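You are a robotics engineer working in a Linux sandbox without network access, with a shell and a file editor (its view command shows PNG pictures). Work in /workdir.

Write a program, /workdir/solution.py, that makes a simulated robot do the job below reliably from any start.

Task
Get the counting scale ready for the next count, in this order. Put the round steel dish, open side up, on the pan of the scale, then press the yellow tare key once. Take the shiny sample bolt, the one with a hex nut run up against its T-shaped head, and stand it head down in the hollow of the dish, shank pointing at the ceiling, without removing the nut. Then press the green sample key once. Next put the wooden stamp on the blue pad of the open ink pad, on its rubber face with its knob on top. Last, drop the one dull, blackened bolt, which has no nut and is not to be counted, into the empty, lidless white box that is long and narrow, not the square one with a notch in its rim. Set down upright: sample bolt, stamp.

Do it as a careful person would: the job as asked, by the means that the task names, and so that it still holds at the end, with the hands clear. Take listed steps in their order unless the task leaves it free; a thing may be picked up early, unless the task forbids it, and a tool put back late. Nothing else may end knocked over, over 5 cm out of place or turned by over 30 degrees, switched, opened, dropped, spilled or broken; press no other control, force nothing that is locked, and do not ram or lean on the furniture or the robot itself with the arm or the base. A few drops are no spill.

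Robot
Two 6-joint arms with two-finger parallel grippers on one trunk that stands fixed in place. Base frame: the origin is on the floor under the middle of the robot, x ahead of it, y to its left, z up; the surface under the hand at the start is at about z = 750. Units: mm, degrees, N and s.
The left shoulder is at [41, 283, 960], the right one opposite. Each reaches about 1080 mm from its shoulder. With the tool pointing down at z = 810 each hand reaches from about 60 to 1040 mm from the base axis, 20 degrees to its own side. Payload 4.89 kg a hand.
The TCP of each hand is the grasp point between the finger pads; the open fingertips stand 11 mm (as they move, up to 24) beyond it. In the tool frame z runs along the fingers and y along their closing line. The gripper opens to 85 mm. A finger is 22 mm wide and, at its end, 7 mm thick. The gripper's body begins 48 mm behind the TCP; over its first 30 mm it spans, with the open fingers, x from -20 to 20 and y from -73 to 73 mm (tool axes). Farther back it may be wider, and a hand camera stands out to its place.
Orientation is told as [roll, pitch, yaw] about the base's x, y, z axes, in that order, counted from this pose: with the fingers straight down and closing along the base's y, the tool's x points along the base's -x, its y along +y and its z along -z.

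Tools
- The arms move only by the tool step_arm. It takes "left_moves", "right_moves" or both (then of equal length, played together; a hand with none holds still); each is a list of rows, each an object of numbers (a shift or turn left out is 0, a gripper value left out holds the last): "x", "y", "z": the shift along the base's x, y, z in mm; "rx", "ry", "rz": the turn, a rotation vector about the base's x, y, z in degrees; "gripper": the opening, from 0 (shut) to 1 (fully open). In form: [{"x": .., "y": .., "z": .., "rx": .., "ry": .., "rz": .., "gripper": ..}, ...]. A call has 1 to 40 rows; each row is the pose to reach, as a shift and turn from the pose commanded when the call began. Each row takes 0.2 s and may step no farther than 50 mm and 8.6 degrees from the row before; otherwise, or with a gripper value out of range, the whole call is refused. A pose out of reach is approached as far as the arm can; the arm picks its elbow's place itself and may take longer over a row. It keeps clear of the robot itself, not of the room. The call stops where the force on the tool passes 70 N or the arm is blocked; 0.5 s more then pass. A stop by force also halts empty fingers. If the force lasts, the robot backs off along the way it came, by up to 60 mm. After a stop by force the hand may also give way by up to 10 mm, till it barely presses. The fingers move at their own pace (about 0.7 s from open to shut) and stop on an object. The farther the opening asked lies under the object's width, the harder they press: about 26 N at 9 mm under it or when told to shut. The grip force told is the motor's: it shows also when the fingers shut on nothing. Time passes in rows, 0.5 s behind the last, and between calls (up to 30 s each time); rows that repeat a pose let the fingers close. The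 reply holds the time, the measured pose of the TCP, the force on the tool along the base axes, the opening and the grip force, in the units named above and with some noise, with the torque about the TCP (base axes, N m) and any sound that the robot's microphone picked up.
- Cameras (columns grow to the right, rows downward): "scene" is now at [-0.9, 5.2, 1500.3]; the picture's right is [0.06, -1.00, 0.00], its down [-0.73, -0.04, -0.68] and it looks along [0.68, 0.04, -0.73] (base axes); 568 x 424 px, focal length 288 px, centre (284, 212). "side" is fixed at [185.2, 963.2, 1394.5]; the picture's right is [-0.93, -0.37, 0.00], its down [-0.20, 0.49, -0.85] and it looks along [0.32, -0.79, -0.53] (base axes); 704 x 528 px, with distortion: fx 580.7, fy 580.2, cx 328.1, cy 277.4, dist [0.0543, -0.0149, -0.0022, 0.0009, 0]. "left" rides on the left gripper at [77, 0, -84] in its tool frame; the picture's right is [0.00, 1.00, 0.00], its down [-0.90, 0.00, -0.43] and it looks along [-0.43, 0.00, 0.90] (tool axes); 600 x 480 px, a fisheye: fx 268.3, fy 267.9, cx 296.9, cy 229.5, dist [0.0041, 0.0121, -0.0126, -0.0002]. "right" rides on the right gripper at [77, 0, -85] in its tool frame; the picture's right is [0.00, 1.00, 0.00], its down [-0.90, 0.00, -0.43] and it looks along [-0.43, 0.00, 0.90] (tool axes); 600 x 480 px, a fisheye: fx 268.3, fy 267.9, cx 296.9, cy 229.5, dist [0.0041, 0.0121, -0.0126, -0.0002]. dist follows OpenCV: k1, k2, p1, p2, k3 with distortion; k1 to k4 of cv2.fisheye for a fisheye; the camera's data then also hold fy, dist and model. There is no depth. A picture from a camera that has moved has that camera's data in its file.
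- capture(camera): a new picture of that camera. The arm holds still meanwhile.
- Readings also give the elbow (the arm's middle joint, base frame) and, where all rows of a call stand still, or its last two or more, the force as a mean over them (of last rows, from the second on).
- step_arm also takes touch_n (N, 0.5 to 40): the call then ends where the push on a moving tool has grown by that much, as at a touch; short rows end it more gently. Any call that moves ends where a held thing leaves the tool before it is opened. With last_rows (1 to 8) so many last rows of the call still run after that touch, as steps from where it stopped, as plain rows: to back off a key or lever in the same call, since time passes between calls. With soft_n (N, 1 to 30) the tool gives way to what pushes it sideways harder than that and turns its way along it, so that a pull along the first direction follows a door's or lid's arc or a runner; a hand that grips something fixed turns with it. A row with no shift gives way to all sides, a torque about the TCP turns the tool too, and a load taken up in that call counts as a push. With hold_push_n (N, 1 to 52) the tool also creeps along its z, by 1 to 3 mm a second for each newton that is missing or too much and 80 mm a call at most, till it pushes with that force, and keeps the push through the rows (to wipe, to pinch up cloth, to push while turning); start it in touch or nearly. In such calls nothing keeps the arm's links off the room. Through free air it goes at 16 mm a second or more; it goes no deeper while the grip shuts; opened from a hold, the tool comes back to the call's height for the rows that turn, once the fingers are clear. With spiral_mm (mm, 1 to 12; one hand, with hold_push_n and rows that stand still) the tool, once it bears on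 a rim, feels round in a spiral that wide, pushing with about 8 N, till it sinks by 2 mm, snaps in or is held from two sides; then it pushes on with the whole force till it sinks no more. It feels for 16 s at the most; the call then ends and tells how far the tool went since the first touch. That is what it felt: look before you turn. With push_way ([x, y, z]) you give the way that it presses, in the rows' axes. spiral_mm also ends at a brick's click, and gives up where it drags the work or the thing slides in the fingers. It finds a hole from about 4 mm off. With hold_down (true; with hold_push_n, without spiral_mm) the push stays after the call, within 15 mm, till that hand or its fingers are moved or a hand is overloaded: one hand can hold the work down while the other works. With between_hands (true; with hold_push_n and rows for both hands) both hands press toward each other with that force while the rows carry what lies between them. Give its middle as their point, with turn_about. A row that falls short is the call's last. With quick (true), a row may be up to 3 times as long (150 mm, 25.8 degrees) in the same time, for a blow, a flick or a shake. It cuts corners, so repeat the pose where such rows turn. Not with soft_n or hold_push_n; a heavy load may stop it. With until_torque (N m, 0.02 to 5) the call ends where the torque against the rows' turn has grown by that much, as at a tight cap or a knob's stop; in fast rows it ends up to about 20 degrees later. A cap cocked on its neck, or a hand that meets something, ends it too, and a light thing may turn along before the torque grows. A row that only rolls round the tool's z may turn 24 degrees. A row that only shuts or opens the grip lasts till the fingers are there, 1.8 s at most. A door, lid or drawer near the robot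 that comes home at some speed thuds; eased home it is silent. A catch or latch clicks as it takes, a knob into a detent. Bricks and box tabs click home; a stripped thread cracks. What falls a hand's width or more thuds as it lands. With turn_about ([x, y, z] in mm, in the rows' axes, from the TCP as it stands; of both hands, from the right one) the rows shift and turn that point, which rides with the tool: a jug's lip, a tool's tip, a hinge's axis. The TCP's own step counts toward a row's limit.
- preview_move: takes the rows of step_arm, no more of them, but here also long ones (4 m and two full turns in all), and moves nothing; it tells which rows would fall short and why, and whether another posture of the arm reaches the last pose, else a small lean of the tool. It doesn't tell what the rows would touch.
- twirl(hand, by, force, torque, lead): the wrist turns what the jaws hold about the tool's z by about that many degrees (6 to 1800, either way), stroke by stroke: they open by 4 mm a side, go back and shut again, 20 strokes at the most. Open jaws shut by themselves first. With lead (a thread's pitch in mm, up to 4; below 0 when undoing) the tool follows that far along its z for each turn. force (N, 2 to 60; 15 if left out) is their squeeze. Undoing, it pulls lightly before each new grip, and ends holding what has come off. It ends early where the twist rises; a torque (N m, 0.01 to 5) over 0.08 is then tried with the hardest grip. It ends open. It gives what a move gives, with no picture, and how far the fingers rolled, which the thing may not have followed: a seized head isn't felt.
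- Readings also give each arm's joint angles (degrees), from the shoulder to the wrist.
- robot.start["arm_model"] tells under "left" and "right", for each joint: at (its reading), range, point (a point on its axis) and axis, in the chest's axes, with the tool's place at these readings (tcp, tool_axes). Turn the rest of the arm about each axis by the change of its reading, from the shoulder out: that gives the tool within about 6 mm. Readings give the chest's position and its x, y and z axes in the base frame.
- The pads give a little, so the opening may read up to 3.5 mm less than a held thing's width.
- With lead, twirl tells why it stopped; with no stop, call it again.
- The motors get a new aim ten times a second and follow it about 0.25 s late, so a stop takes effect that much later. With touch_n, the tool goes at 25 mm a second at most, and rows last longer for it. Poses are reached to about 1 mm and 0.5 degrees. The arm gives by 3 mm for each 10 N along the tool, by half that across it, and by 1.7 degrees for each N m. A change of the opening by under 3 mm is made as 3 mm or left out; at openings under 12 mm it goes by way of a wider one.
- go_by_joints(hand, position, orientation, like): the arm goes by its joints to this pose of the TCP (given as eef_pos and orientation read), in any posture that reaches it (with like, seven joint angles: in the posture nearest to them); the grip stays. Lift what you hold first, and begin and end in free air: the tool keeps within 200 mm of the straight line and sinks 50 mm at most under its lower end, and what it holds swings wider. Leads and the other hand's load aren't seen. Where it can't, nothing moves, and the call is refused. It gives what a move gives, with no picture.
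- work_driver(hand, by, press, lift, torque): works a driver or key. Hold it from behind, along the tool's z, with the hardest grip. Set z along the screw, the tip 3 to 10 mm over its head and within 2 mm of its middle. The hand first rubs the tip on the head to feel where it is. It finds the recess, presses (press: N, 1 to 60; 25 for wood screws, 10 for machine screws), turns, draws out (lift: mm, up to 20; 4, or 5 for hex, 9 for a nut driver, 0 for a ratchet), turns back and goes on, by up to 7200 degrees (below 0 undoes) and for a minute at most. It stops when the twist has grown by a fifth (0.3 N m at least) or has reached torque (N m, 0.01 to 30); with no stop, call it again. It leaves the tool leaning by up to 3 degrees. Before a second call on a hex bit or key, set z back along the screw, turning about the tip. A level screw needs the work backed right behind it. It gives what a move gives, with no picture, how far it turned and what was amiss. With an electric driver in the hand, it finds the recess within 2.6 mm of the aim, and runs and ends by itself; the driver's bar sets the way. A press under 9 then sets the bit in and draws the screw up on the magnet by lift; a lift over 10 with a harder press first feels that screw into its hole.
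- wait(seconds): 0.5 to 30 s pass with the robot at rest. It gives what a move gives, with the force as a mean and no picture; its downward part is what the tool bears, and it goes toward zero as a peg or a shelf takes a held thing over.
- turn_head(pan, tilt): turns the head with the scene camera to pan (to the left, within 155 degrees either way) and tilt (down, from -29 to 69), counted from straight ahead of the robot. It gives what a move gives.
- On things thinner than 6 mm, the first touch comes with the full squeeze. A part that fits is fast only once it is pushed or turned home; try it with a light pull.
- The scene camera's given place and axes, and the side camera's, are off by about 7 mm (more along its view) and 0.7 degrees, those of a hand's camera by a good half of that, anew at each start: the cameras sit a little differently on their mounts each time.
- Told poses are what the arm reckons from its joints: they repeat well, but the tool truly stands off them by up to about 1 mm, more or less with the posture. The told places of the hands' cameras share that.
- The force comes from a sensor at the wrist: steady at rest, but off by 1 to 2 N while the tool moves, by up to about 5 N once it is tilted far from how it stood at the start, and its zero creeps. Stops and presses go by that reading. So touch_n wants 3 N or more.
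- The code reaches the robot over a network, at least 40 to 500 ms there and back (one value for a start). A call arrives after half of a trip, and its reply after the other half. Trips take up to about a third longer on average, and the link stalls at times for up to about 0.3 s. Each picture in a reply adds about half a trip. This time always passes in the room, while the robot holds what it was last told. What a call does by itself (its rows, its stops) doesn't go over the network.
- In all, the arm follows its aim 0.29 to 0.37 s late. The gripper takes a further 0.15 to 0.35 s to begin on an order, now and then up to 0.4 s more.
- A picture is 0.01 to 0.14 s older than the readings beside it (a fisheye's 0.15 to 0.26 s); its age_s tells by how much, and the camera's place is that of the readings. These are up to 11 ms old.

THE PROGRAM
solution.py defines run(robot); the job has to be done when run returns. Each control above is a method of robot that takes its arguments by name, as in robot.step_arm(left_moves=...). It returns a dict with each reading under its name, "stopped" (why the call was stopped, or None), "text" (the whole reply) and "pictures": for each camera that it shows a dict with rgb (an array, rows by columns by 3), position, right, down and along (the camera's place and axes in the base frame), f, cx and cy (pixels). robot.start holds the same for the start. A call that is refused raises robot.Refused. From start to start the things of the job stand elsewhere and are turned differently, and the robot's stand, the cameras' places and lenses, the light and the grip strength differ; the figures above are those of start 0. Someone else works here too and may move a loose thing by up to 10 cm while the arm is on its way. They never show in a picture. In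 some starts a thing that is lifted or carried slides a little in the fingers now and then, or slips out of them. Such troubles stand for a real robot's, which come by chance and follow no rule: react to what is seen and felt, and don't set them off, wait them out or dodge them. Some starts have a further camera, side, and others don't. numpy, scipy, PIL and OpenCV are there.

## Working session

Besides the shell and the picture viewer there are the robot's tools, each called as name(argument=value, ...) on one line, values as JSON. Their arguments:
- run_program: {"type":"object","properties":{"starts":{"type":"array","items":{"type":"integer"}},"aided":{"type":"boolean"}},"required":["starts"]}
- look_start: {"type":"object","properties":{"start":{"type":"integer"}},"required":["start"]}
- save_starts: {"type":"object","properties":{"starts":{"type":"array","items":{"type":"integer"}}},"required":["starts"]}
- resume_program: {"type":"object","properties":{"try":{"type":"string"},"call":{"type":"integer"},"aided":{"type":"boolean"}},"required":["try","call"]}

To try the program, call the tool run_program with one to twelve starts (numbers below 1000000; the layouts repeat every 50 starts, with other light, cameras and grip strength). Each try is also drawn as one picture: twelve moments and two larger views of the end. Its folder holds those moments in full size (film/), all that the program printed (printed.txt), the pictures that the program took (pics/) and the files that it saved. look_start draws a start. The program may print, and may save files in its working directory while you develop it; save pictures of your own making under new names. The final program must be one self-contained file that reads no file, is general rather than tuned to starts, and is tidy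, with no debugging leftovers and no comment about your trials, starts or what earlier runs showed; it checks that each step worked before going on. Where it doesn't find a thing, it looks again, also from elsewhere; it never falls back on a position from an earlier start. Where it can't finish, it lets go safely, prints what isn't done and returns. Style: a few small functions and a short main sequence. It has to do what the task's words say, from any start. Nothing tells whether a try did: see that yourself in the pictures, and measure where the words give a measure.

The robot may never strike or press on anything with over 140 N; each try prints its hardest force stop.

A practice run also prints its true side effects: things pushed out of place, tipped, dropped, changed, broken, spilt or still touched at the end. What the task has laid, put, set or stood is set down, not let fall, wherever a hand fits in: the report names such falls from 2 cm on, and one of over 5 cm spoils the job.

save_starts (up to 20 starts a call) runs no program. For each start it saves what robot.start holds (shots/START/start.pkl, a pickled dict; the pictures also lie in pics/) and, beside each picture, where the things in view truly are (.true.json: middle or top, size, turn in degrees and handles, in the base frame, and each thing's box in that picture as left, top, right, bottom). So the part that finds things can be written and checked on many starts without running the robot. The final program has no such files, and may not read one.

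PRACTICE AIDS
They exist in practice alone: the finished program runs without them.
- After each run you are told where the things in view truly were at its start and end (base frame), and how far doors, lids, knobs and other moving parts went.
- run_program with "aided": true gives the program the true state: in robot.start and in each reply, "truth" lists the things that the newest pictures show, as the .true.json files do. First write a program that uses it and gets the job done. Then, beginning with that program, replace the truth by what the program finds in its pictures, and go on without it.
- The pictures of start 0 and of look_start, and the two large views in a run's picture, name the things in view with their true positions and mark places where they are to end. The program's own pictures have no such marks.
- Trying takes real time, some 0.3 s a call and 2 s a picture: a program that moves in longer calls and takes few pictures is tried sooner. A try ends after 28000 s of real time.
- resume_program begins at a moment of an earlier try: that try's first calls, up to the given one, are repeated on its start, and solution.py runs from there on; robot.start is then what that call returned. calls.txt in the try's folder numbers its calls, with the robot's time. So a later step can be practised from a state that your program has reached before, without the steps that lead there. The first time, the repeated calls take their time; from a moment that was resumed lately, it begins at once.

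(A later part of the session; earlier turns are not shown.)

```bash
cd /workdir && cat dev/build.sh && dev/build.sh && wc -l solution.py && sed -n 1,420p solution.py
```

```text
#!/bin/bash
# build.sh [dev [inject.py]]
cd /workdir/dev
cat p0_head.py p1_see.py p2_arm.py p3_bench.py p4_job.py > clean.py
cp clean.py ../solution.py
if [ "$1" = dev ]; then cat harness.py >> ../solution.py; python - "$2" >> ../solution.py <<'P'
import sys
print('INJECT=%r'%(open(sys.argv[1]).read() if sys.argv[1] else ''))
P
fi
python -m pyflakes clean.py 2>/dev/null; python -c "import runpy;runpy.run_path('/workdir/solution.py')"; wc -l clean.py
1077 clean.py
1077 solution.py
"""Gets the counting scale ready: dish, tare, sample bolt, sample key, stamp, blackened bolt.

The left hand carries everything and the right hand presses the keys. Things are found by matching
their outlines in pictures redrawn as maps of a level plane. Units are mm, degrees and N.
"""
from contextlib import suppress
from copy import copy
from dataclasses import astuple, dataclass, field, replace
from functools import cached_property
from itertools import product

import cv2
import numpy as np
from scipy.optimize import least_squares
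from scipy.spatial.transform import Rotation

# Heights in the base frame.
BENCH = 750.0
KEY_TOP = BENCH + 42
PAN_TOP = BENCH + 62
TRAVEL = BENCH + 200

# Sizes of the things.
DISH_RADIUS, DISH_HEIGHT, DISH_FLOOR, DISH_FLARE = 75.0, 42.0, 14.0, 20.0
BOLT_LENGTH, BOLT_SLOPE = 57.0, 5.0
STAMP_SIZE, STAMP_HEIGHT, KNOB = (62.0, 30.0), 78.0, 68.0
PAD_SIZE, PAD_HEIGHT = (96.0, 58.0), 14.0
BOX_SIZE, BOX_HEIGHT = (208.0, 142.0), 100.0

# The scale in its own frame: from the tare key, x toward the pan and y toward the displays.
KEYS = {"yellow": (0.0, 0.0), "green": (0.0, -26.3), "red": (0.0, -79.0)}
PAN_MIDDLE, PAN_SIZE, SCALE_SIZE = (114.0, 24.0), (165.0, 242.0), (230.0, 250.0)
BENCH_AREA = np.array([(-25.0, -180.0), (850.0, -180.0), (850.0, 1000.0), (-25.0, 1000.0)])
SHEET_AREA = np.array([(280.0, 300.0), (650.0, 300.0), (650.0, 950.0), (280.0, 950.0)])

# The robot: its left shoulder, from where on it has to lean the tool, its fingers' length, and a slanting grasp.
SHOULDER = np.array([41.0, 283.0, 960.0])
FAR = 800.0
FINGERTIPS = 23.3
SLANT = 33.0

DOWN = np.diag([-1.0, 1.0, -1.0])
UP = np.array([0.0, 0.0, 1.0])


class Trouble(Exception):
    """A step that went wrong."""


class Cramped(Trouble):
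    """The hand has no room or no reach for what it is to do."""


# ---------------------------------------------------------------- geometry

def turn(axis, degrees):
    """The rotation matrix for the rotation vector `axis` times `degrees`."""
    return cv2.Rodrigues(np.asarray(axis, float) * np.radians(degrees))[0]


def rotation_vector(matrix):
    return Rotation.from_matrix(matrix).as_rotvec(degrees=True)


def heading(degrees):
    """The level unit vector at this angle from the base's x."""
    return np.array([np.cos(np.radians(degrees)), np.sin(np.radians(degrees)), 0.0])


def bearing(vector):
    return float(np.degrees(np.arctan2(vector[1], vector[0])))


def wrap(degrees, period=360):
    return (degrees + period / 2) % period - period / 2


def at_height(point, z):
    return np.array([point[0], point[1], z], float)


def apart(a, b):
    """The level distance between two points."""
    return float(np.hypot(a[0] - b[0], a[1] - b[1]))


def rectangle(length, width, middle=0.0):
    return np.array([(1, 1), (-1, 1), (-1, -1), (1, -1)]) * (length / 2, width / 2) + (middle, 0)


def mirrored(*side):
    """An outline that is the same on both sides of x, given by the corners of one side."""
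    return np.vstack([side, np.multiply(side[::-1], (1, -1))])


def circle(radius):
    return np.array([radius * heading(a)[:2] for a in range(0, 360, 10)])


def outside(outline, points):
    """How far each point lies outside an outline, seen from above; below 0 where it lies inside."""
    return np.array([-cv2.pointPolygonTest(np.float32(outline), (float(p[0]), float(p[1])), True) for p in points])


def within(outline, point, margin=0.0):
    return outside(outline, [point])[0] < margin


def along(outline, spacing):
    """Evenly spaced points on a closed outline, and its direction (radians) at each."""
    points, directions = [], []
    for a, b in zip(outline, np.roll(outline, -1, axis=0)):
        count = max(1, round(np.linalg.norm(b - a) / spacing))
        points += [a + (b - a) * (i + 0.5) / count for i in range(count)]
        directions += [np.arctan2(b[1] - a[1], b[0] - a[0])] * count
    return np.array(points), np.array(directions)


@dataclass
class Found:
    """Where a thing is: the middle of its foot, its turn, and how well it matched which shape."""
    place: np.ndarray
    yaw: float = 0.0
    score: float = 0.0
    shape: object = None

    def point(self, local, z=None):
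        """A point of the thing's own frame, in the base frame."""
        point = self.place + local[0] * heading(self.yaw) + local[1] * heading(self.yaw + 90)
        return point if z is None else at_height(point, z)

    def points(self, outline):
        return np.asarray(outline) @ turn(UP, self.yaw)[:2, :2].T + self.place[:2]

    def agrees_with(self, other):
        turned = wrap(self.yaw - other.yaw, self.shape.period or 360)
        return np.linalg.norm(self.place - other.place) < 6 and abs(turned) < 8


# ---------------------------------------------------------------- pictures

# Hue, its spread, and the least saturation.
HUES = {"yellow": (52, 26, 0.15), "green": (138, 30, 0.14), "red": (2, 20, 0.18),
        "blue": (222, 18, 0.28), "brown": (27, 20, 0.24), "wood": (42, 32, 0.09)}
# Weights of red, green and blue that bring steel out against the grey bench and against brown card.
TINTS = {"steel": (30, -45, 15), "steel on card": (-4, 0, 4)}


class View:
    """A picture with its camera; `mount` corrects the camera's told place and axes."""

    def __init__(self, picture, mount=np.zeros(6)):
        self.picture = picture
        u, _, vt = np.linalg.svd(np.array([picture[k] for k in ("right", "down", "along")]).T)
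        self.place = np.array(picture["position"]) + u @ vt @ mount[:3]
        self.axes = u @ vt @ turn(mount[3:], 1)
        self.fisheye = picture.get("model") == "fisheye"

    @cached_property
    def rgb(self):
        """The picture with its colour cast taken out."""
        rgb = self.picture["rgb"].astype(np.float32)
        few = rgb[::6, ::6].reshape(-1, 3)
        top = few.max(axis=1)
        grey = few[(top > 50) & (top < 240) & (np.ptp(few, axis=1) < 0.25 * top)]
        if len(grey) < 100:
            return rgb
        return rgb / np.median(grey / grey.mean(axis=1, keepdims=True), axis=0)

    def project(self, points):
        """The pixels at which these points of the base frame show."""
        p = self.picture
        x, y, z = np.moveaxis((points - self.place) @ self.axes, -1, 0)
        if self.fisheye:
            radius = np.hypot(x, y) + 1e-9
            angle = np.arctan2(radius, z)
            scale = angle * np.polyval([*p["dist"][::-1], 1], angle ** 2) / radius
        else:
            scale = 1 / np.maximum(z, 1e-3)
        return np.stack([p["f"] * x * scale + p["cx"], p.get("fy", p["f"]) * y * scale + p["cy"]], -1)

    def sample(self, grid):
        """The colours at a grid of points, and which of them show clear of the fingers."""
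        pixels = np.float32(self.project(np.asarray(grid)))
        rows, columns = self.rgb.shape[:2]
        u, v = pixels[..., 0], pixels[..., 1]
        shown = (u > 2) & (u < columns - 3) & (v > 2) & (v < rows - 3)
        if self.fisheye:
            fingers = np.where(np.abs(u - columns / 2) < 0.21 * columns, 0.54, 0.68) * rows
            shown &= (np.hypot(u - columns / 2, v - rows / 2) < 0.47 * columns) & (v < fingers)
        return cv2.remap(self.rgb, pixels, None, cv2.INTER_LINEAR), shown

    def tipped(self, foot):
        """The view with the room so turned that what stands at `foot` lies at the origin, top toward -x."""
        facing = heading(bearing(self.place - foot))
        frame = np.array([-UP, np.cross(facing, -UP), facing])
        view = copy(self)
        view.place, view.axes = frame @ (self.place - foot), frame @ self.axes
        return view


class Map:
    """A view redrawn on a level plane: rows run along the base's x and columns along its y."""

    def __init__(self, view, middle, half, cell):
        self.cell = cell
        counts = np.ceil(np.broadcast_to(half, 2) / cell)
        x, y = (middle[i] + cell * np.arange(-n, n + 1) for i, n in enumerate(counts))
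        self.grid = np.stack(np.meshgrid(x, y, [middle[2]], indexing="ij"), -1)[:, :, 0]
        self.rgb, self.shown = view.sample(self.grid)
        self.blur = max(0.8, 0.8 * np.linalg.norm(view.place - middle) / view.picture["f"] / cell)

    def colour(self, name):
        """How well each cell has the named colour, from 0 to 1."""
        if name in TINTS:
            return self.metal(TINTS[name])
        if name == "dark":
            return np.clip(np.log(230 / (self.rgb.mean(axis=2) + 1)), 0, 1) * self.shown
        hue, spread, least = HUES[name]
        h, s, v = cv2.split(cv2.cvtColor(self.rgb, cv2.COLOR_RGB2HSV))
        fit = np.clip(3 * (1 - np.abs(wrap(h - hue)) / spread) + 0.5, 0, 1)
        return fit * np.clip((s - least) / 0.1 + 0.5, 0, 1) * (v > 12) * self.shown

    def metal(self, weights):
        """Metal has another tint than the ground round it, and is brighter where it shines; a shadow is not."""
        def excess(values):
            levels = np.clip(128 + 18 * values, 0, 255)
            return (levels - 0.5 - cv2.medianBlur(np.uint8(levels), 2 * round(25 / self.cell) + 1)) / 18

        rgb = cv2.GaussianBlur(self.rgb, (0, 0), max(self.blur, 1.2 / self.cell))
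        grey = np.minimum(rgb.mean(axis=2), 255)
        tint, shine = np.log(rgb + 10) @ weights, 1.7 * np.log((grey + 10) / (262 - grey))
        return np.clip(excess(tint) + np.maximum(0, excess(shine)), -0.3, 1) * self.shown

    def edges(self):
        """Edge strength from 0 to 1, as a complex number whose angle is twice the edge's direction."""
        light = cv2.GaussianBlur(np.log(self.rgb + 25), (0, 0), self.blur)
        slope_x, slope_y = np.gradient(light * self.blur, axis=(0, 1))
        square = np.mean((slope_y - 1j * slope_x) ** 2, axis=2)
        size = np.sqrt(np.abs(square))
        usable = cv2.erode(np.uint8(self.shown), np.ones((5, 5))) > 0
        faint = max(0.02, 3 * np.median(size[usable])) if usable.any() else 1.0
        return square / (size * np.hypot(size, faint) + 1e-9) * usable

    def patches(self, mask, least, most=np.inf):
        """The points of each connected patch whose area lies between these many mm^2."""
        _, labels, stats, _ = cv2.connectedComponentsWithStats(np.uint8(mask))
        return [self.grid[labels == i] for i, area in enumerate(stats[:, 4] * self.cell ** 2)
                if i and least < area < most]


@dataclass(eq=False)
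class Shape:
    """A thing as seen from above: outlines at a height over its foot, and the fit that counts as a clear sight.

    It looks the same after a turn by `period` (0 if it is round); its colour should stop `halo` outside it.
    """
    outlines: list
    height: float
    clear: float
    period: int = 0
    colour: str = ""
    halo: float = 6.0

    @property
    def reach(self):
        return max(np.linalg.norm(o, axis=1).max() for o in self.outlines) + 2 * self.halo

    def stencil(self, yaw, cell):
        """Weights for a map's edges and colour that add up to 1 where the thing fits perfectly."""
        half = int(np.ceil(self.reach / cell))
        stencil = np.zeros((2 * half + 1, 2 * half + 1, 3), np.float32)
        outlines = [o @ turn(UP, yaw)[:2, :2].T / cell + half for o in self.outlines]
        points, directions = map(np.concatenate, zip(*(along(o, 0.5) for o in outlines)))
        weights = np.stack([np.cos(2 * directions), np.sin(2 * directions)], 1) / len(points)
        np.add.at(stencil[..., :2], tuple(np.int32(np.round(points)).T), weights)
        if not self.colour:
            return stencil
        body = np.zeros(stencil.shape[:2], np.uint8)
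        for outline in outlines:
            cv2.fillPoly(body, [np.int32(outline[:, ::-1] * 16)], 1, shift=4)
        gap = cv2.distanceTransform(1 - body, cv2.DIST_L2, 3) * cell
        ring = (gap > self.halo) & (gap <= 2 * self.halo + cell / 2)
        stencil[..., 2] = body / body.sum() - ring / ring.sum()
        return stencil / 2


def match(view, shape, middle, half, cell, yaws, count=1):
    """The best places for the shape's foot within `half` of `middle`, the best first; a clear sight scores 1."""
    plane = Map(view, middle + shape.height * UP, np.add(half, shape.reach + cell), cell)
    edges = plane.edges()
    colour = plane.colour(shape.colour) if shape.colour else np.zeros(edges.shape)
    layers = np.float32(np.dstack([edges.real, edges.imag, colour]))
    scores = np.array([cv2.matchTemplate(layers, shape.stencil(yaw, cell), cv2.TM_CCORR) for yaw in yaws])
    best = cv2.GaussianBlur(scores.max(axis=0), (0, 0), 0.7) / shape.clear
    border = (layers.shape[0] - best.shape[0]) // 2
    found = []
    for _ in range(count):
        row, column = np.unravel_index(best.argmax(), best.shape)
        place = at_height(plane.grid[row + border, column + border], middle[2])
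        found.append(Found(place, float(yaws[scores[:, row, column].argmax()]), float(best[row, column]), shape))
        cv2.circle(best, (int(column), int(row)), int(0.8 * shape.reach / cell), -1.0, -1)
    return found


def locate(view, shape, middle, half, count=1):
    """Matches the shape coarsely at every turn, then finely round each of the best places."""
    cell = max(1.0, 0.8 * np.linalg.norm(view.place - middle) / view.picture["f"], shape.reach / 60)
    rough = match(view, shape, middle, half, cell, np.arange(0, shape.period or 1, 6), count)
    spread = np.arange(-6, 7, 1.0) if shape.period else np.zeros(1)
    return [match(view, shape, f.place, 2 * cell, cell / 2, f.yaw + spread)[0] for f in rough]


def find_keys(view, middle, half):
    """The yellow, green and red keys where they stand in a row at the right spacing, or None."""
    middle = at_height(middle, KEY_TOP)
    plane = Map(view, middle, half, max(0.5, np.linalg.norm(view.place - middle) / 600))
    patches = [[p.mean(axis=0) for p in plane.patches(plane.colour(name) > 0.5, 100, 800)] for name in KEYS]
    rows = [np.array(keys) for keys in product(*patches) if apart(keys[0], keys[1]) < 40]
    misfits = [np.abs(scale_from(keys).points(list(KEYS.values())) - keys[:, :2]).max() for keys in rows]
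    return rows[np.argmin(misfits)] if rows and min(misfits) < 7 else None


def scale_from(keys):
    """The scale's frame, given the places of its keys."""
    yaw = bearing(keys[0] - keys[2]) - 90
    return Found(Found(np.mean(keys, axis=0), yaw).point(-np.mean(list(KEYS.values()), axis=0)), yaw)


def find_cartons(view):
    """Outlines, with a margin, of the bench that large brown things stand on or hide."""
    plane = Map(view, np.array([650, 100, BENCH]), (330, 900), 4)
    cores = cv2.erode(np.uint8(plane.colour("brown") > 0.5), np.ones((17, 17)), borderValue=0)
    patches = plane.patches(cv2.dilate(cores, np.ones((27, 27))), 30000)
    return [cv2.convexHull(np.float32(patch[:, :2]))[:, 0] for patch in patches]


def has_nut(view, bolt):
    """A bare shank looks the same all along, whereas a nut makes a step in it near the head."""
    grid = [[bolt.point((x, y)) + 6 * UP for y in range(-4, 5)] for x in range(8, 19)]
    light = np.log(view.sample(grid)[0].mean(axis=2) + 10)
    steps = [light[i + 4:i + 7].mean(axis=0) - light[i:i + 3].mean(axis=0) for i in range(5)]
    return np.abs(steps).mean(axis=1).max() > 0.10


def is_dull(view, bolt):
    """Whether the shank is darker than the ground round it."""
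    shank = view.sample([[bolt.point((x, y)) + 6 * UP for y in range(-4, 5)] for x in range(-24, 20)])[0]
    ground = view.sample([[bolt.point(p) for p in circle(45)]])[0]
    return shank.mean() < np.median(ground)


# ---------------------------------------------------------------- hands

# Boxes round the hand in the tool's frame: from x, to x, half width in y, from z, to z.
HAND_BOXES = [(-11, 11, 27, -17, 24), (-13, 13, 48, -38, -17), (-20, 20, 70, -105, -38),
              (-56, 0, 17, -125, -86), (60, 100, 15, -120, -87), (-40, 40, 40, -190, -105),
              (-60, 60, 60, -290, -190)]
HAND_POINTS = np.array([point for x0, x1, y, z0, z1 in HAND_BOXES for point in product(
    *(np.linspace(a, b, 2 + (b - a) // 20) for a, b in ((x0, x1), (-y, y), (z0, z1))))])
CAMERA_OFFSET = 77.0


@dataclass
class Pose:
    """The tool: spun about the vertical, then leant so that the fingers point along `lean`."""
    place: np.ndarray
    spin: float = 0.0
    lean: np.ndarray = field(default_factory=lambda: np.zeros(3))

    @property
    def axes(self):
        return turn(np.cross(self.lean, UP), 1) @ turn(UP, self.spin) @ DOWN

    def shifted(self, shift):
        return Pose(self.place + shift, self.spin, self.lean)

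    def at(self, z):
        return Pose(at_height(self.place, z), self.spin, self.lean)

    def by(self, offset):
        """The pose that brings this point of the tool's frame to `place`, in the TCP's stead."""
        return self.shifted(-self.axes @ offset)

    def toward(self, goal, share):
        return Pose(*(a + (b - a) * share for a, b in zip(astuple(self), astuple(goal))))

    def gap(self, goal):
        """The distance to another pose, and the angle at most."""
        angle = abs(goal.spin - self.spin) + np.linalg.norm(goal.lean - self.lean)
        return np.linalg.norm(goal.place - self.place), angle

    def clearance(self, obstacles):
        """The hand's least distance from obstacles that are given as (outline, top)."""
        points = self.place + HAND_POINTS @ self.axes.T
        return min(np.maximum(outside(outline, points), points[:, 2] - top).min() for outline, top in obstacles)


class Hand:
    """One arm with its gripper and camera."""

    def __init__(self, robot, side):
        self.robot, self.side = robot, side
        self.readings = robot.start
        self.mount = np.zeros(6)

    @property
    def pose(self):
        axes = Rotation.from_euler("xyz", self.readings[self.side + "_orientation"], degrees=True).as_matrix() @ DOWN
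        lean = heading(bearing(axes[:, 2])) * np.degrees(np.arccos(min(1, -axes[2, 2])))
        spin = bearing(turn(np.cross(lean, UP), -1) @ -axes[:, 0])
        return Pose(np.array(self.readings[self.side + "_eef_pos"]), spin, lean)

    @property
    def width(self):
        return self.readings[self.side + "_width"]

    def rows(self, goal, step):
        start = self.pose
        distance, angle = start.gap(goal)
```

```bash
cd /workdir && sed -n 420,760p solution.py
```

```text
        distance, angle = start.gap(goal)
        count = int(np.clip(np.ceil(max(distance / step, angle / 7)), 1, 40))
        poses = [start.toward(goal, (i + 1) / count) for i in range(count)]
        moves = [(*(p.place - start.place), *rotation_vector(p.axes @ start.axes.T)) for p in poses]
        return {self.side + "_moves": [dict(zip(("x", "y", "z", "rx", "ry", "rz"), map(float, m))) for m in moves]}

    def go(self, goal, step=40.0):
        """Moves straight to a pose through free air."""
        self.readings = self.robot.step_arm(**self.rows(goal, step))
        distance, angle = self.pose.gap(goal)
        if self.readings["stopped"] or distance > 8 or angle > 5:
            raise Trouble(self.readings["stopped"] or f"the {self.side} hand fell short of its goal")

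    def feel(self, goal, force=4.0, step=2.0):
        """Moves slowly toward a pose, and tells whether it touched something on the way."""
        self.readings = self.robot.step_arm(**self.rows(goal, step), touch_n=force)
        return bool(self.readings["stopped"])

    def reaches(self, goal):
        return "fall short" not in self.robot.preview_move(**self.rows(goal, 40))["text"]

    def travel(self, goal, height=TRAVEL, step=40.0):
        """Goes to a pose; a long way is made no lower than `height`, and a long reach straight ahead."""
        if apart(self.pose.place, goal.place) > 20 or self.pose.gap(goal)[1] > 15:
            if self.pose.place[2] < height - 5:
                self.go(self.pose.at(height), step)
            above = goal.at(max(goal.place[2], height))
            near, far = sorted((self.pose, above), key=lambda pose: pose.place[0])
            if far.place[0] > FAR > near.place[0]:
                self.go(Pose(np.array([near.place[0], far.place[1], near.place[2]]), far.spin, far.lean), step)
            if goal.place[2] < height:
                self.go(above, step)
        self.go(goal, step)

    def park(self):
        """Draws the hand back toward the robot, then up and out to its own side."""
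        aside = np.array([420.0, 560.0 if self.side == "left" else -560.0, BENCH + 400])
        if apart(self.pose.place, aside) > 20:
            self.go(Pose(np.array([aside[0], self.pose.place[1], aside[2]])))
            self.go(Pose(aside))

    def grip(self, opening):
        self.readings = self.robot.step_arm(**{self.side + "_moves": [{"gripper": opening / 85}]})

    def rest(self):
        self.readings = self.robot.wait(seconds=0.5)

    def look(self):
        self.rest()
        return View(self.robot.capture(camera=self.side)["pictures"][self.side], self.mount)

    def calibrate(self, scale):
        """Corrects the camera's mount so that pictures from several poses agree on the keys."""
        side = 1 if self.side == "left" else -1
        sights = []
        for x, y, z, spin in ((40, 170, 300, -30), (40, 140, 300, 90), (120, 140, 220, 90),
                              (120, 140, 160, 0), (120, 140, 120, -30), (40, 140, 120, 0)):
            self.travel(Pose(scale.point((x, side * y - 40), KEY_TOP + z), scale.yaw + side * spin), KEY_TOP + 120)
            view = View(self.look().picture)
            keys = find_keys(view, scale.place, 160)
            if keys is not None:
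                sights.append((view.picture, view.project(keys)))
                scale = scale_from(keys)
        if len(sights) < 4:
            raise Trouble(f"the {self.side} camera does not see the keys")

        def errors(guess):
            keys = np.c_[guess[6:].reshape(3, 2), np.full(3, KEY_TOP)]
            misses = [View(picture, guess[:6]).project(keys) - pixels for picture, pixels in sights]
            return np.r_[np.ravel(misses), guess[:6] / (10, 10, 20, 1, 1, 1)]

        fit = least_squares(errors, np.r_[np.zeros(6), scale.points(list(KEYS.values())).ravel()], loss="soft_l1")
        if np.std(fit.fun) > 1.5:
            raise Trouble("the pictures of the keys disagree")
        self.mount = fit.x[:6]
        return scale_from(np.c_[fit.x[6:].reshape(3, 2), np.full(3, KEY_TOP)])


# ---------------------------------------------------------------- the bench

@dataclass(eq=False)
class Thing:
    """A loose thing: its looks on the bench and its bulk as (outline, height).

    The fingers come to it with `opening`, and read a width between `widths` while they hold it.
    """
    name: str
    shapes: list
    bulk: list
    widths: tuple = ()
    opening: float = 0.0


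NUTTED = mirrored((-28.5, 4.75), (12.5, 4.75), (12.5, 8), (21.5, 8), (21.5, 11), (28.5, 11))
PLAIN = [rectangle(7, 22, 25), rectangle(50, 9.5, -3.5)]
HANDLE = [(-38, 5), (-32, 12), (-21, 14), (-8, 7.5)]
DISH_WALL = np.vstack([circle(DISH_RADIUS), circle(DISH_RADIUS - 15)[::-1]])

LEVEL_DISH = Shape([circle(DISH_RADIUS - 0.5)], DISH_HEIGHT, 0.52)
LEANING_DISH = Shape([circle(DISH_RADIUS) * (1, 0.8)], 60, 0.62, 180)
LYING_SAMPLE = Shape([NUTTED], 8, 0.55, 360, "steel", 2.5)
SAMPLE_IN_DISH = Shape([NUTTED], 8, 0.45, 360)
UPRIGHT_SHANK = Shape([rectangle(40, 9.5)], 0, 0.3, 180)
LYING_REJECT = Shape(PLAIN, 6, 0.57, 360, "steel", 2.5)
REJECT_ON_SHEET = Shape(PLAIN, 6, 0.62, 360, "dark", 2.5)
REJECT_IN_BOX = Shape(PLAIN, 6, 0.48, 360, "steel on card", 2.5)
STANDING_STAMP = Shape([rectangle(*STAMP_SIZE)], 20, 0.62, 180, "wood")
FALLEN_STAMP = [Shape([mirrored(*HANDLE, (neck, 7.5), (neck, half), (neck + 17, half))], 22, 0.62, 360, "wood", 4)
                for neck, half in ((20, 31), (12, 18))]
STAMP_KNOB = Shape([circle(14.5)], KNOB - 6, 0.45)
OPEN_TIN = Shape([rectangle(106, 140)], PAD_HEIGHT, 0.5, 180)

DISH = Thing("dish", [LEVEL_DISH, LEANING_DISH], [(DISH_WALL, DISH_HEIGHT)], (1.6, 8), 27)
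SAMPLE = Thing("sample bolt", [LYING_SAMPLE], [(NUTTED, 17)], (5.5, 15), 30)
REJECT = Thing("blackened bolt", [LYING_REJECT], [(NUTTED, 10)], (5.5, 15), 26)
STAMP = Thing("stamp", [STANDING_STAMP, *FALLEN_STAMP], [(rectangle(*STAMP_SIZE), 24), (circle(15), STAMP_HEIGHT)],
              (12, 36), 51)
PAD = Thing("ink pad", [Shape([rectangle(100, 62)], PAD_HEIGHT, 0.55, 180, "blue")], [(rectangle(112, 215), 16)])
BOX = Thing("long white box", [Shape([rectangle(*BOX_SIZE)], BOX_HEIGHT, 0.6, 180, "brown", 10)],
            [(rectangle(215, 210), 140)])


def passes_for(thing, view, found):
    """Tells the two bolts from each other in a close view."""
    if thing is SAMPLE:
        return found.shape is SAMPLE_IN_DISH or has_nut(view, found)
    return thing is not REJECT or (is_dull(view, found) and not has_nut(view, found))


class Bench:
    """What is known of the bench: the scale's frame, the cartons, and where each thing was last seen."""

    def __init__(self):
        self.scale = None
        self.cartons = []
        self.seen = {}

    @property
    def pan(self):
        return Found(self.scale.point(PAN_MIDDLE, PAN_TOP), self.scale.yaw)

    @property
    def scale_outline(self):
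        return self.pan.points(rectangle(*SCALE_SIZE, (PAN_SIZE[0] - SCALE_SIZE[0]) / 2))

    def obstacles(self, but=None):
        """All that the hand must keep clear of, as (outline, top)."""
        things = [(found.points(outline), found.place[2] + height)
                  for thing, found in self.seen.items() if thing is not but for outline, height in thing.bulk]
        return [(self.scale_outline, PAN_TOP), *things, *((outline, np.inf) for outline in self.cartons)]

    def faces(self, thing):
        """Where the thing may rest, as (its shapes there, a level face, its height, outlines that cover it)."""
        pan, covers = self.pan.points(rectangle(*PAN_SIZE)), [self.scale_outline, *self.cartons]
        faces = [(thing.shapes, self.scale.points(BENCH_AREA), BENCH, covers)]
        if thing is DISH:
            faces.append(([LEVEL_DISH], pan, PAN_TOP, []))
        if thing is SAMPLE and SAMPLE in self.seen:
            dish = self.seen[DISH]
            faces.append((thing.shapes, pan, PAN_TOP, [dish.points(circle(DISH_RADIUS))]))
            faces.append(([SAMPLE_IN_DISH], dish.points(circle(42)), PAN_TOP + DISH_FLOOR, []))
        if thing is STAMP and PAD in self.seen:
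            covers.append(self.seen[PAD].points(rectangle(*PAD_SIZE)))
            faces.append((thing.shapes, covers[-1], BENCH + PAD_HEIGHT, []))
        if thing is REJECT and REJECT in self.seen and PAD in self.seen:
            tin = self.seen[PAD].points(rectangle(125, 230))
            faces.append(([REJECT_ON_SHEET], self.scale.points(SHEET_AREA), BENCH, [tin, *self.cartons]))
        return faces

    def spot(self, view, thing, middle, half):
        """The places within `half` of `middle` where the thing may show, the best first."""
        found = []
        for shapes, face, z, covers in self.faces(thing):
            low = np.maximum(face.min(axis=0), np.subtract(middle[:2], half))
            high = np.minimum(face.max(axis=0), np.add(middle[:2], half))
            for shape in shapes if (high > low).all() else ():
                found += [f for f in locate(view, shape, at_height((low + high) / 2, z), (high - low) / 2, 6)
                          if f.score > 0.6 and within(face, f.place, 3)
                          and not any(within(cover, f.place, 5) for cover in covers)]
        if thing in (SAMPLE, REJECT) and PAD in self.seen:
            tin = self.tin_outline(view)
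            found = [replace(f, score=0.75 * f.score) if within(tin, f.place, 8) else f for f in found]
        return sorted(found, key=lambda f: -f.score)

    def tin_outline(self, view):
        """The ink pad's tin with its open lid, whose rims look much like bolts."""
        pad = self.seen[PAD]
        sides = (match(view, OPEN_TIN, pad.point((0, y)), 10, 2.0, [pad.yaw])[0] for y in (36, -36))
        return max(sides, key=lambda found: found.score).points(OPEN_TIN.outlines[0])

    def free_places(self, thing):
        """Places for the thing on the bench beside the scale, the roomiest first."""
        places = np.array([self.scale.point(p, BENCH) for p in product((170, 110, 50), range(290, 700, 50))])
        room = np.min([outside(outline, places) for outline, _ in self.obstacles(thing)], axis=0)
        return places[np.argsort(-np.minimum(room, 110), kind="stable")[:6]]


# ---------------------------------------------------------------- looking, taking, setting down

class Worker:
    """The robot at the bench."""

    def __init__(self, robot):
        self.robot = robot
        self.left, self.right = Hand(robot, "left"), Hand(robot, "right")
        self.bench = Bench()
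        self.held = None
        self.done = set()
        self.key_force = 10.0

    def roomiest(self, poses, but=None, enough=20.0, back=0.0):
        """The first pose in reach with enough room round the hand, or else the one with the most."""
        obstacles = self.bench.obstacles(but)
        tall = [(outline, top) for outline, top in obstacles if top > BENCH + 20]
        for pose in sorted(poses, key=lambda pose: [-min(pose.clearance(some), enough) for some in (tall, obstacles)]):
            if pose.clearance(tall) > -5 and all(self.left.reaches(pose.by((0, 0, z))) for z in {0, back}):
                return pose
        raise Cramped("the hand has no room or no reach there")

    def look_around(self, pan):
        """A picture from the head, with both hands out of the way."""
        self.right.park()
        self.left.park()
        self.robot.turn_head(pan=pan, tilt=42)
        self.robot.wait(seconds=0.5)
        return View(self.robot.capture(camera="scene")["pictures"]["scene"])

    def look_down(self, point, z):
        """A picture from the left hand, with the camera above a point or, far out, leaning toward it."""
        if point[0] > FAR:
            poses = [Pose(at_height(point, z) - 30 * lean / np.linalg.norm(lean), bearing(lean), lean)
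                     for lean in outward_leans(point)]
        else:
            poses = [Pose(at_height(point, z) + CAMERA_OFFSET * heading(spin), spin) for spin in (0, 45, -45, 90, 120)]
        self.left.travel(self.roomiest(poses))
        return self.left.look()

    def lookouts(self, thing):
        """Views to search for the thing, each with the middle and the half size of the area to search."""
        sweeps = [(self.bench.seen[thing].place, 280, 140)] if thing in self.bench.seen else []
        if thing is not BOX:
            sweeps += [(self.bench.scale.point(p), 300, (190, 240)) for p in product((110, 200), (280, 600, 80))]
        for place, height, half in sweeps:
            with suppress(Cramped):
                yield self.look_down(place, BENCH + height), place, half
        if thing not in (SAMPLE, REJECT):
            for pan in (20, -10):
                yield self.look_around(pan), self.bench.scale.place, 1000

    def find(self, thing):
        """Looks from one place after another until a close view shows the thing clearly; else takes the best."""
        best = Found(None, score=0.65)
        for i, (view, middle, half) in enumerate(self.lookouts(thing)):
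            for rough in self.bench.spot(view, thing, middle, half)[:3]:
                with suppress(Cramped):
                    aside = 30 * heading(120 * i) * (i > 1)
                    close = self.look_down(rough.place + aside, rough.place[2] + rough.shape.height + 150)
                    sights = [f for f in self.bench.spot(close, thing, rough.place, 45) if passes_for(thing, close, f)]
                    best = max([best, *sights], key=lambda found: found.score)
                if best.score > 1:
                    break
            if best.score > 1:
                break
        if best.place is None:
            raise Trouble(f"the {thing.name} is not to be seen")
        self.bench.seen[thing] = best
        return best

    def close_in(self, thing, hover, height=TRAVEL, step=40.0):
        """Goes to the pose `hover(place of the thing)`, until a look or a new search shows that it has stayed put."""
        for _ in range(4):
            before = self.bench.seen[thing]
            self.left.travel(hover(before), height, step)
            now = locate(self.left.look(), before.shape, before.place, 20)[0]
            if now.score > 0.4 and now.agrees_with(before):
                self.bench.seen[thing] = now
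                return now
            if self.find(thing).agrees_with(before):
                self.left.travel(hover(before), height, step)
                return before
        raise Trouble(f"the {thing.name} is not where it was seen")

    def take(self, thing, aim, back):
        """Grasps the thing at the pose `aim(its place)`, after a last look from `back` short of that."""
        hand = self.left
        hand.grip(thing.opening)
        found = self.close_in(thing, lambda found: aim(found).by((0, 0, back)))
        grasp = aim(found)
        hand.go(grasp.by((0, 0, min(back, 45))))
        if hand.feel(grasp, step=2.5):
            if hand.pose.gap(grasp)[0] > (5 if thing is DISH else PAD_HEIGHT + 6):
                raise Trouble(f"the fingers met something at the {thing.name}")
            hand.go(hand.pose.shifted(2 * UP))
        hand.grip(0)
        self.held = Hold(thing, found, hand.pose)
        self.check_hold()
        return self.held

    def take_from_above(self, thing):
        """Grasps a lying thing at its middle."""
        def aim(found):
            leans = [lean * heading(found.yaw) for lean in (0, 14, -14, 28, -28)]
            leans += [lean * heading(bearing(found.place - SHOULDER)) for lean in (8, -8)]
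            poses = [Pose(found.point((-2, 0)), spin, lean) for lean in leans for spin in spins(found.yaw)]
            return self.roomiest([tips_just_over(pose, found.place[2], thing) for pose in poses], thing, 8, 85)

        return self.take(thing, aim, 85)

    def take_slanting(self, thing, x):
        """Grasps a lying thing at `x` of its length from behind, slanting enough to turn it upright afterward."""
        def aim(found):
            pose = Pose(found.point((x, 0)), wrap(found.yaw - 180), SLANT * heading(found.yaw))
            pose = tips_just_over(pose, found.place[2], thing)
            if found.place[2] > BENCH or abs(pose.spin) > 125 or pose.clearance(self.bench.obstacles(thing)) < 5:
                raise Cramped("the slanting hand has no room there")
            return self.roomiest([pose], thing, back=70)

        with suppress(Cramped):
            return self.take(thing, aim, 70)
        self.lay_out(thing)
        self.find(thing)
        return self.take(thing, aim, 70)

    def lay_out(self, thing):
        """Moves a lying thing to a free place, turned so that the slanting grasp fits."""
        self.find(REJECT)
        goal = Found(self.bench.free_places(thing)[0], self.bench.scale.yaw + 90)
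        held = self.take_from_above(thing)
        pose = held.pose_for(goal)
        lifted = PAN_TOP + DISH_HEIGHT + 45
        self.carry(held.grasp.at(lifted), pose.at(lifted))
        self.set_down(pose, goal)

    def check_hold(self):
        thing = self.held.thing
        if not thing.widths[0] < self.left.width < thing.widths[1]:
            raise Trouble(f"the {thing.name} is not properly between the fingers")

    def carry(self, *poses, step=25.0):
        for pose in poses:
            self.left.go(pose, step)
```

```bash
cd /workdir && sed -n 760,1080p solution.py
```

```text
            self.left.go(pose, step)
            self.check_hold()

    def set_down(self, pose, found):
        """Lowers the held thing till it rests, which should be at about this pose, and lets go."""
        self.carry(pose.shifted(24 * UP), step=12)
        touched = self.left.feel(pose.shifted(-22 * UP), force=3.5, step=1.0)
        self.check_hold()
        if not touched:
            raise Trouble(f"the {self.held.thing.name} did not come to rest where it should")
        self.release(found)

    def release(self, found):
        """Opens the fingers and backs off; the thing is now expected at `found`."""
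        self.left.grip(self.held.thing.opening)
        self.bench.seen[self.held.thing] = found
        self.held = None
        self.left.go(self.left.pose.by((0, 0, 60)), step=12)

    def recover(self):
        """After a mishap: puts back what is still held, and takes both hands up."""
        hand, held = self.left, self.held
        hand.rest()
        if held and hand.width > 1.5 and apart(hand.pose.place, held.grasp.place) > 10:
            with suppress(Trouble):
                hand.travel(held.grasp.shifted(20 * UP), hand.pose.place[2] + 20, step=25)
        if held and hand.width > 1.5:
            hand.feel(hand.pose.at(min(held.grasp.place[2], BENCH + 25)), step=1.5)
        if held:
            self.release(Found(at_height(held.carried(held.lay.place, hand.pose), held.lay.place[2])))
        for hand in (self.right, self.left):
            hand.rest()
            with suppress(Trouble):
                hand.go(hand.pose.at(max(hand.pose.place[2], TRAVEL)))
            hand.park()


@dataclass
class Hold:
    """A thing in the left hand: where it lay, and the pose at which it was grasped."""
    thing: Thing
    lay: Found
    grasp: Pose

    def offset(self, point):
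        """A point of the thing as it lay, in the tool's frame."""
        return (point - self.grasp.place) @ self.grasp.axes

    def carried(self, point, pose):
        """Where a point of the thing as it lay is with the hand at this pose."""
        return pose.place + pose.axes @ self.offset(point)

    def pose_for(self, goal):
        """The hand's pose that has the thing at `goal`, turned only about the vertical."""
        change = goal.yaw - self.lay.yaw
        pose = Pose(goal.place, wrap(self.grasp.spin + change), turn(UP, change) @ self.grasp.lean)
        return pose.by(self.offset(self.lay.place))

    def upright(self, end, goal, slope=0.0):
        """The hand's pose that stands a thing in the slanting grasp on this end, the fingers toward the goal's yaw."""
        return Pose(goal.place, goal.yaw, (90 + slope - SLANT) * heading(goal.yaw)).by(self.offset(end))


def tips_just_over(pose, ground, thing):
    """The pose that has the ends of the fingers, opened for the thing, at its place and just clear of the ground."""
    half_gap = thing.opening / 2
    corners = np.array(list(product((-11, 11), (-half_gap, half_gap), [FINGERTIPS]))) @ pose.axes.T
    return pose.by((0, 0, 17)).at(ground + 1.8 - corners[:, 2].min())


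def outward_leans(point):
    return [lean * heading(bearing(point - SHOULDER)) for lean in (25, 32, 40)]


def spins(yaw, period=180, limit=115):
    """The wrist's spins that line up with a yaw, the smallest first."""
    return sorted((s for s in wrap(yaw + np.arange(0, 360, period)) if abs(s) <= limit), key=abs)


# ---------------------------------------------------------------- the steps

def get_bearings(worker):
    """Finds the scale and the larger things with the head, and calibrates the hands' cameras on the keys."""
    bench = worker.bench
    for pan in (5, -25, 30):
        view = worker.look_around(pan)
        keys = find_keys(view, (500, 0), (300, 700))
        if keys is not None:
            break
    else:
        raise Trouble("the scale is not to be seen")
    bench.scale, bench.cartons = scale_from(keys), find_cartons(view)
    for thing in (DISH, PAD, STAMP, BOX):
        middle, half = ((950, 200), (250, 500)) if thing is BOX else ((500, 250), (230, 450))
        for found in bench.spot(view, thing, middle, half)[:1]:
            bench.seen[thing] = found
    worker.right.grip(0)
    for hand in (worker.right, worker.left):
        bench.scale = hand.calibrate(bench.scale)
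        worker.right.park()
    worker.find(STAMP)
    worker.done.add("bearings")


def dish_is_on_pan(worker):
    dish = worker.find(DISH)
    return dish.place[2] == PAN_TOP and apart(dish.place, worker.bench.pan.place) < 14


def draw_dish_clear(worker):
    """Draws a dish that leans on the scale away from it, with the fingertips in its hollow."""
    hand, away = worker.left, heading(worker.bench.scale.yaw + 90)
    low = Pose(worker.bench.seen[DISH].place + 45 * away + FINGERTIPS * UP)
    hand.grip(0)
    hand.travel(low.at(PAN_TOP + 40))
    hand.feel(low)
    hand.go(hand.pose.shifted(55 * away + 4 * UP), step=5)
    hand.go(hand.pose.at(TRAVEL))


def put_dish_on_pan(worker):
    """Pinches the wall of the dish, and sets it down with the hand on the side of the displays."""
    if worker.bench.seen[DISH].shape is LEANING_DISH:
        return draw_dish_clear(worker)
    pan = worker.bench.pan

    def pinch(dish, side):
        rim = dish.place + (DISH_RADIUS - 2) * heading(side) + (DISH_HEIGHT + 1) * UP
        return Pose(rim, side - 90, -DISH_FLARE * heading(side))

    sides = pan.yaw + 90 + np.array(sorted(range(-105, 76, 15), key=abs))
    held = worker.take(DISH, lambda dish: worker.roomiest([pinch(dish, s) for s in sides], DISH), 35)
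    goal, lifted = pinch(pan, pan.yaw + 90), PAN_TOP + DISH_HEIGHT + 26
    worker.carry(held.grasp.at(lifted), goal.at(lifted), step=20)
    worker.set_down(goal, pan)


def press(worker, colour):
    """Presses a key with the right hand; it counts if it clicks or the displays change."""
    bench, hand = worker.bench, worker.right
    worker.left.travel(Pose(bench.scale.point((130, 420), BENCH + 250)))
    for back in (130, 40, 40):
        before = bench.scale
        hand.travel(Pose(before.point(KEYS[colour], KEY_TOP + FINGERTIPS + back), before.yaw))
        view = hand.look()
        keys = find_keys(view, before.place, 200)
        if keys is not None:
            bench.scale = scale_from(keys)
            if back < 100 and apart(bench.scale.place, before.place) < 4:
                break
    else:
        raise Trouble(f"the {colour} key is not to be seen")
    hover = hand.pose
    lean = 12 * heading(bench.scale.yaw + 90)
    on_key = Pose(bench.scale.point(KEYS[colour], KEY_TOP), bench.scale.yaw, lean).by((0, -7, FINGERTIPS))
    hand.go(on_key.shifted(4 * UP), step=15)
    hand.feel(on_key.shifted(-(6 + 0.4 * worker.key_force) * UP), worker.key_force, step=0.3)
    if "click" in hand.readings["text"]:
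        worker.done.add(colour)
    hand.go(hand.pose.shifted(15 * UP))
    hand.go(hover)
    displays = [[bench.scale.point((x, y)) for y in range(25, 135)] for x in range(-12, 12)]
    old, new = (v.sample(displays)[0].mean(axis=2) for v in (view, hand.look()))
    if np.mean(np.abs(old / old.mean() - new / new.mean()) > 0.35) > 0.02:
        worker.done.add(colour)
    if colour not in worker.done:
        worker.key_force = min(40.0, 1.7 * worker.key_force)
    hand.park()


def sample_stands(worker):
    """Whether two slanting views, from different sides, show the bolt upright where it was put."""
    if "stood" in worker.done:
        foot = worker.bench.seen[DISH].place + DISH_FLOOR * UP
        scores = []
        for side in (90, 150, 40):
            way = -heading(worker.bench.scale.yaw + side)
            worker.left.travel(Pose(foot - 60 * way + 125 * UP, bearing(way), 35 * way))
            view = worker.left.look().tipped(foot + (BOLT_LENGTH - 20) * UP)
            scores.append(match(view, UPRIGHT_SHANK, np.zeros(3), 8, 0.7, np.arange(-4, 5, 2))[0].score)
        if np.median(scores) > 1:
            return True
        worker.done.remove("stood")
    return False


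def stand_sample_in_dish(worker):
    bench = worker.bench
    worker.find(SAMPLE)
    held = worker.take_slanting(SAMPLE, -10)
    head = held.lay.point((BOLT_LENGTH / 2, 0)) + 9.5 * UP

    def over(dish):
        return held.upright(head, Found(dish.place + DISH_FLOOR * UP, bench.scale.yaw - 90), BOLT_SLOPE)

    lifted = PAN_TOP + DISH_HEIGHT + 70
    worker.carry(held.grasp.at(lifted), step=15)
    dish = worker.close_in(DISH, lambda dish: over(dish).at(lifted + 20), lifted, step=25)
    worker.done.add("stood")
    worker.set_down(over(dish), Found(dish.place + DISH_FLOOR * UP))


def stamp_is_on_pad(worker):
    pad, stamp = worker.find(PAD), worker.find(STAMP)
    corners = stamp.points(rectangle(*STAMP_SIZE))
    inside = outside(pad.points(rectangle(*PAD_SIZE)), corners).max() < 0
    return inside and stamp.place[2] > BENCH and stamp.shape is STANDING_STAMP


def stand_stamp_up(worker):
    """Takes the fallen stamp by its knob, and sets it on its face at a free place."""
    bench = worker.bench
    held = worker.take_slanting(STAMP, -22)
    face = held.lay.point((STAMP_HEIGHT / 2, 0)) + STAMP_SIZE[1] / 2 * UP
    lifted = BENCH + 130
    worker.carry(held.grasp.at(lifted), step=12)
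    goals = [Found(place, bench.scale.yaw - 90) for place in bench.free_places(STAMP)]
    pose = worker.roomiest([held.upright(face, goal) for goal in goals], STAMP)
    worker.carry(pose.at(lifted))
    worker.set_down(pose, Found(held.carried(face, pose)))


def put_stamp_on_pad(worker):
    """Carries the stamp by its knob; close to the trunk the hand has to lean a little."""
    seen = worker.bench.seen[STAMP]
    if seen.shape in FALLEN_STAMP:
        return stand_stamp_up(worker)
    knob = locate(worker.look_down(seen.place, seen.place[2] + 170), STAMP_KNOB, seen.place, 30)[0]
    leans = [np.zeros(3), 6 * heading(180)]

    def aim(stamp):
        place = stamp.place + (knob.place - seen.place) * (knob.score > 1) + KNOB * UP
        return worker.roomiest([Pose(place, spin, lean) for lean in leans for spin in spins(stamp.yaw)], STAMP, back=45)

    def over(pad):
        yaws = [held.lay.yaw + spin - held.grasp.spin for spin in spins(pad.yaw)]
        poses = [held.pose_for(Found(pad.place + PAD_HEIGHT * UP, yaw)) for yaw in yaws]
        return worker.roomiest([Pose(pose.place, pose.spin, lean) for lean in leans for pose in poses], STAMP)

    held = worker.take(STAMP, aim, 45)
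    lifted = held.grasp.place[2] + PAD_HEIGHT + 24
    worker.carry(held.grasp.at(lifted), step=10)
    pad = worker.close_in(PAD, lambda pad: over(pad).at(lifted), lifted, step=20)
    worker.set_down(over(pad), Found(pad.place + PAD_HEIGHT * UP, pad.yaw))


def reject_is_in_box(worker):
    if "dropped" not in worker.done:
        return False
    box = worker.find(BOX)
    inside = box.points(rectangle(*BOX_SIZE) * 0.95)
    for shift in ((0, 0), (40, 0), (-30, 25), (0, -30)):
        view = worker.look_down(box.point(shift), BENCH + 200)
        for bolt in locate(view, REJECT_IN_BOX, box.place + 3 * UP, BOX_SIZE[0] / 2, 4):
            if bolt.score > 1 and within(inside, bolt.place):
                return True
    if within(inside, worker.bench.seen[REJECT].place):
        raise Trouble("the blackened bolt is not to be seen in the box")
    worker.done.remove("dropped")
    return False


def drop_reject_in_box(worker):
    """Lets the bolt go at the level of the rim, where only the fingers can reach into the box."""
    def over(box):
        place = box.place + (BOX_HEIGHT + 20) * UP
        poses = (Pose(place - 10 * lean / np.linalg.norm(lean), bearing(lean), lean) for lean in outward_leans(place))
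        return next((pose for pose in poses if worker.left.reaches(pose)), Pose(place))

    worker.find(BOX)
    worker.find(REJECT)
    held = worker.take_from_above(REJECT)
    worker.carry(held.grasp.at(TRAVEL - 20), step=15)
    pose = over(worker.close_in(BOX, lambda box: over(box).by((0, 0, 90)), TRAVEL - 20))
    worker.check_hold()
    if worker.left.feel(pose, step=5):
        raise Trouble("the hand met something at the box")
    worker.release(worker.bench.seen[BOX])
    worker.done.add("dropped")


STEPS = [
    ("finding the scale", lambda worker: "bearings" in worker.done, get_bearings),
    ("putting the dish on the pan", dish_is_on_pan, put_dish_on_pan),
    ("pressing the tare key", lambda worker: "yellow" in worker.done, lambda worker: press(worker, "yellow")),
    ("standing the sample bolt in the dish", sample_stands, stand_sample_in_dish),
    ("pressing the sample key", lambda worker: "green" in worker.done, lambda worker: press(worker, "green")),
    ("putting the stamp on the ink pad", stamp_is_on_pad, put_stamp_on_pad),
    ("dropping the blackened bolt into the box", reject_is_in_box, drop_reject_in_box),
]


def achieve(worker, is_done, act):
    """Acts until a look shows that the step is done, recovering after each mishap."""
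    for tries_left in range(7, -1, -1):
        try:
            if is_done(worker):
                return True
            if tries_left:
                act(worker)
        except (Trouble, worker.robot.Refused) as trouble:
            print("Trouble:", trouble)
            with suppress(Trouble, worker.robot.Refused):
                worker.recover()
    return False


def run(robot):
    worker = Worker(robot)
    for i, (_, is_done, act) in enumerate(STEPS):
        if not achieve(worker, is_done, act):
            print("Not done:", "; ".join(name for name, _, _ in STEPS[i:]))
            break
    else:
        print("All steps are done.")
    for hand in (worker.left, worker.right):
        with suppress(Trouble, robot.Refused):
            hand.park()
```

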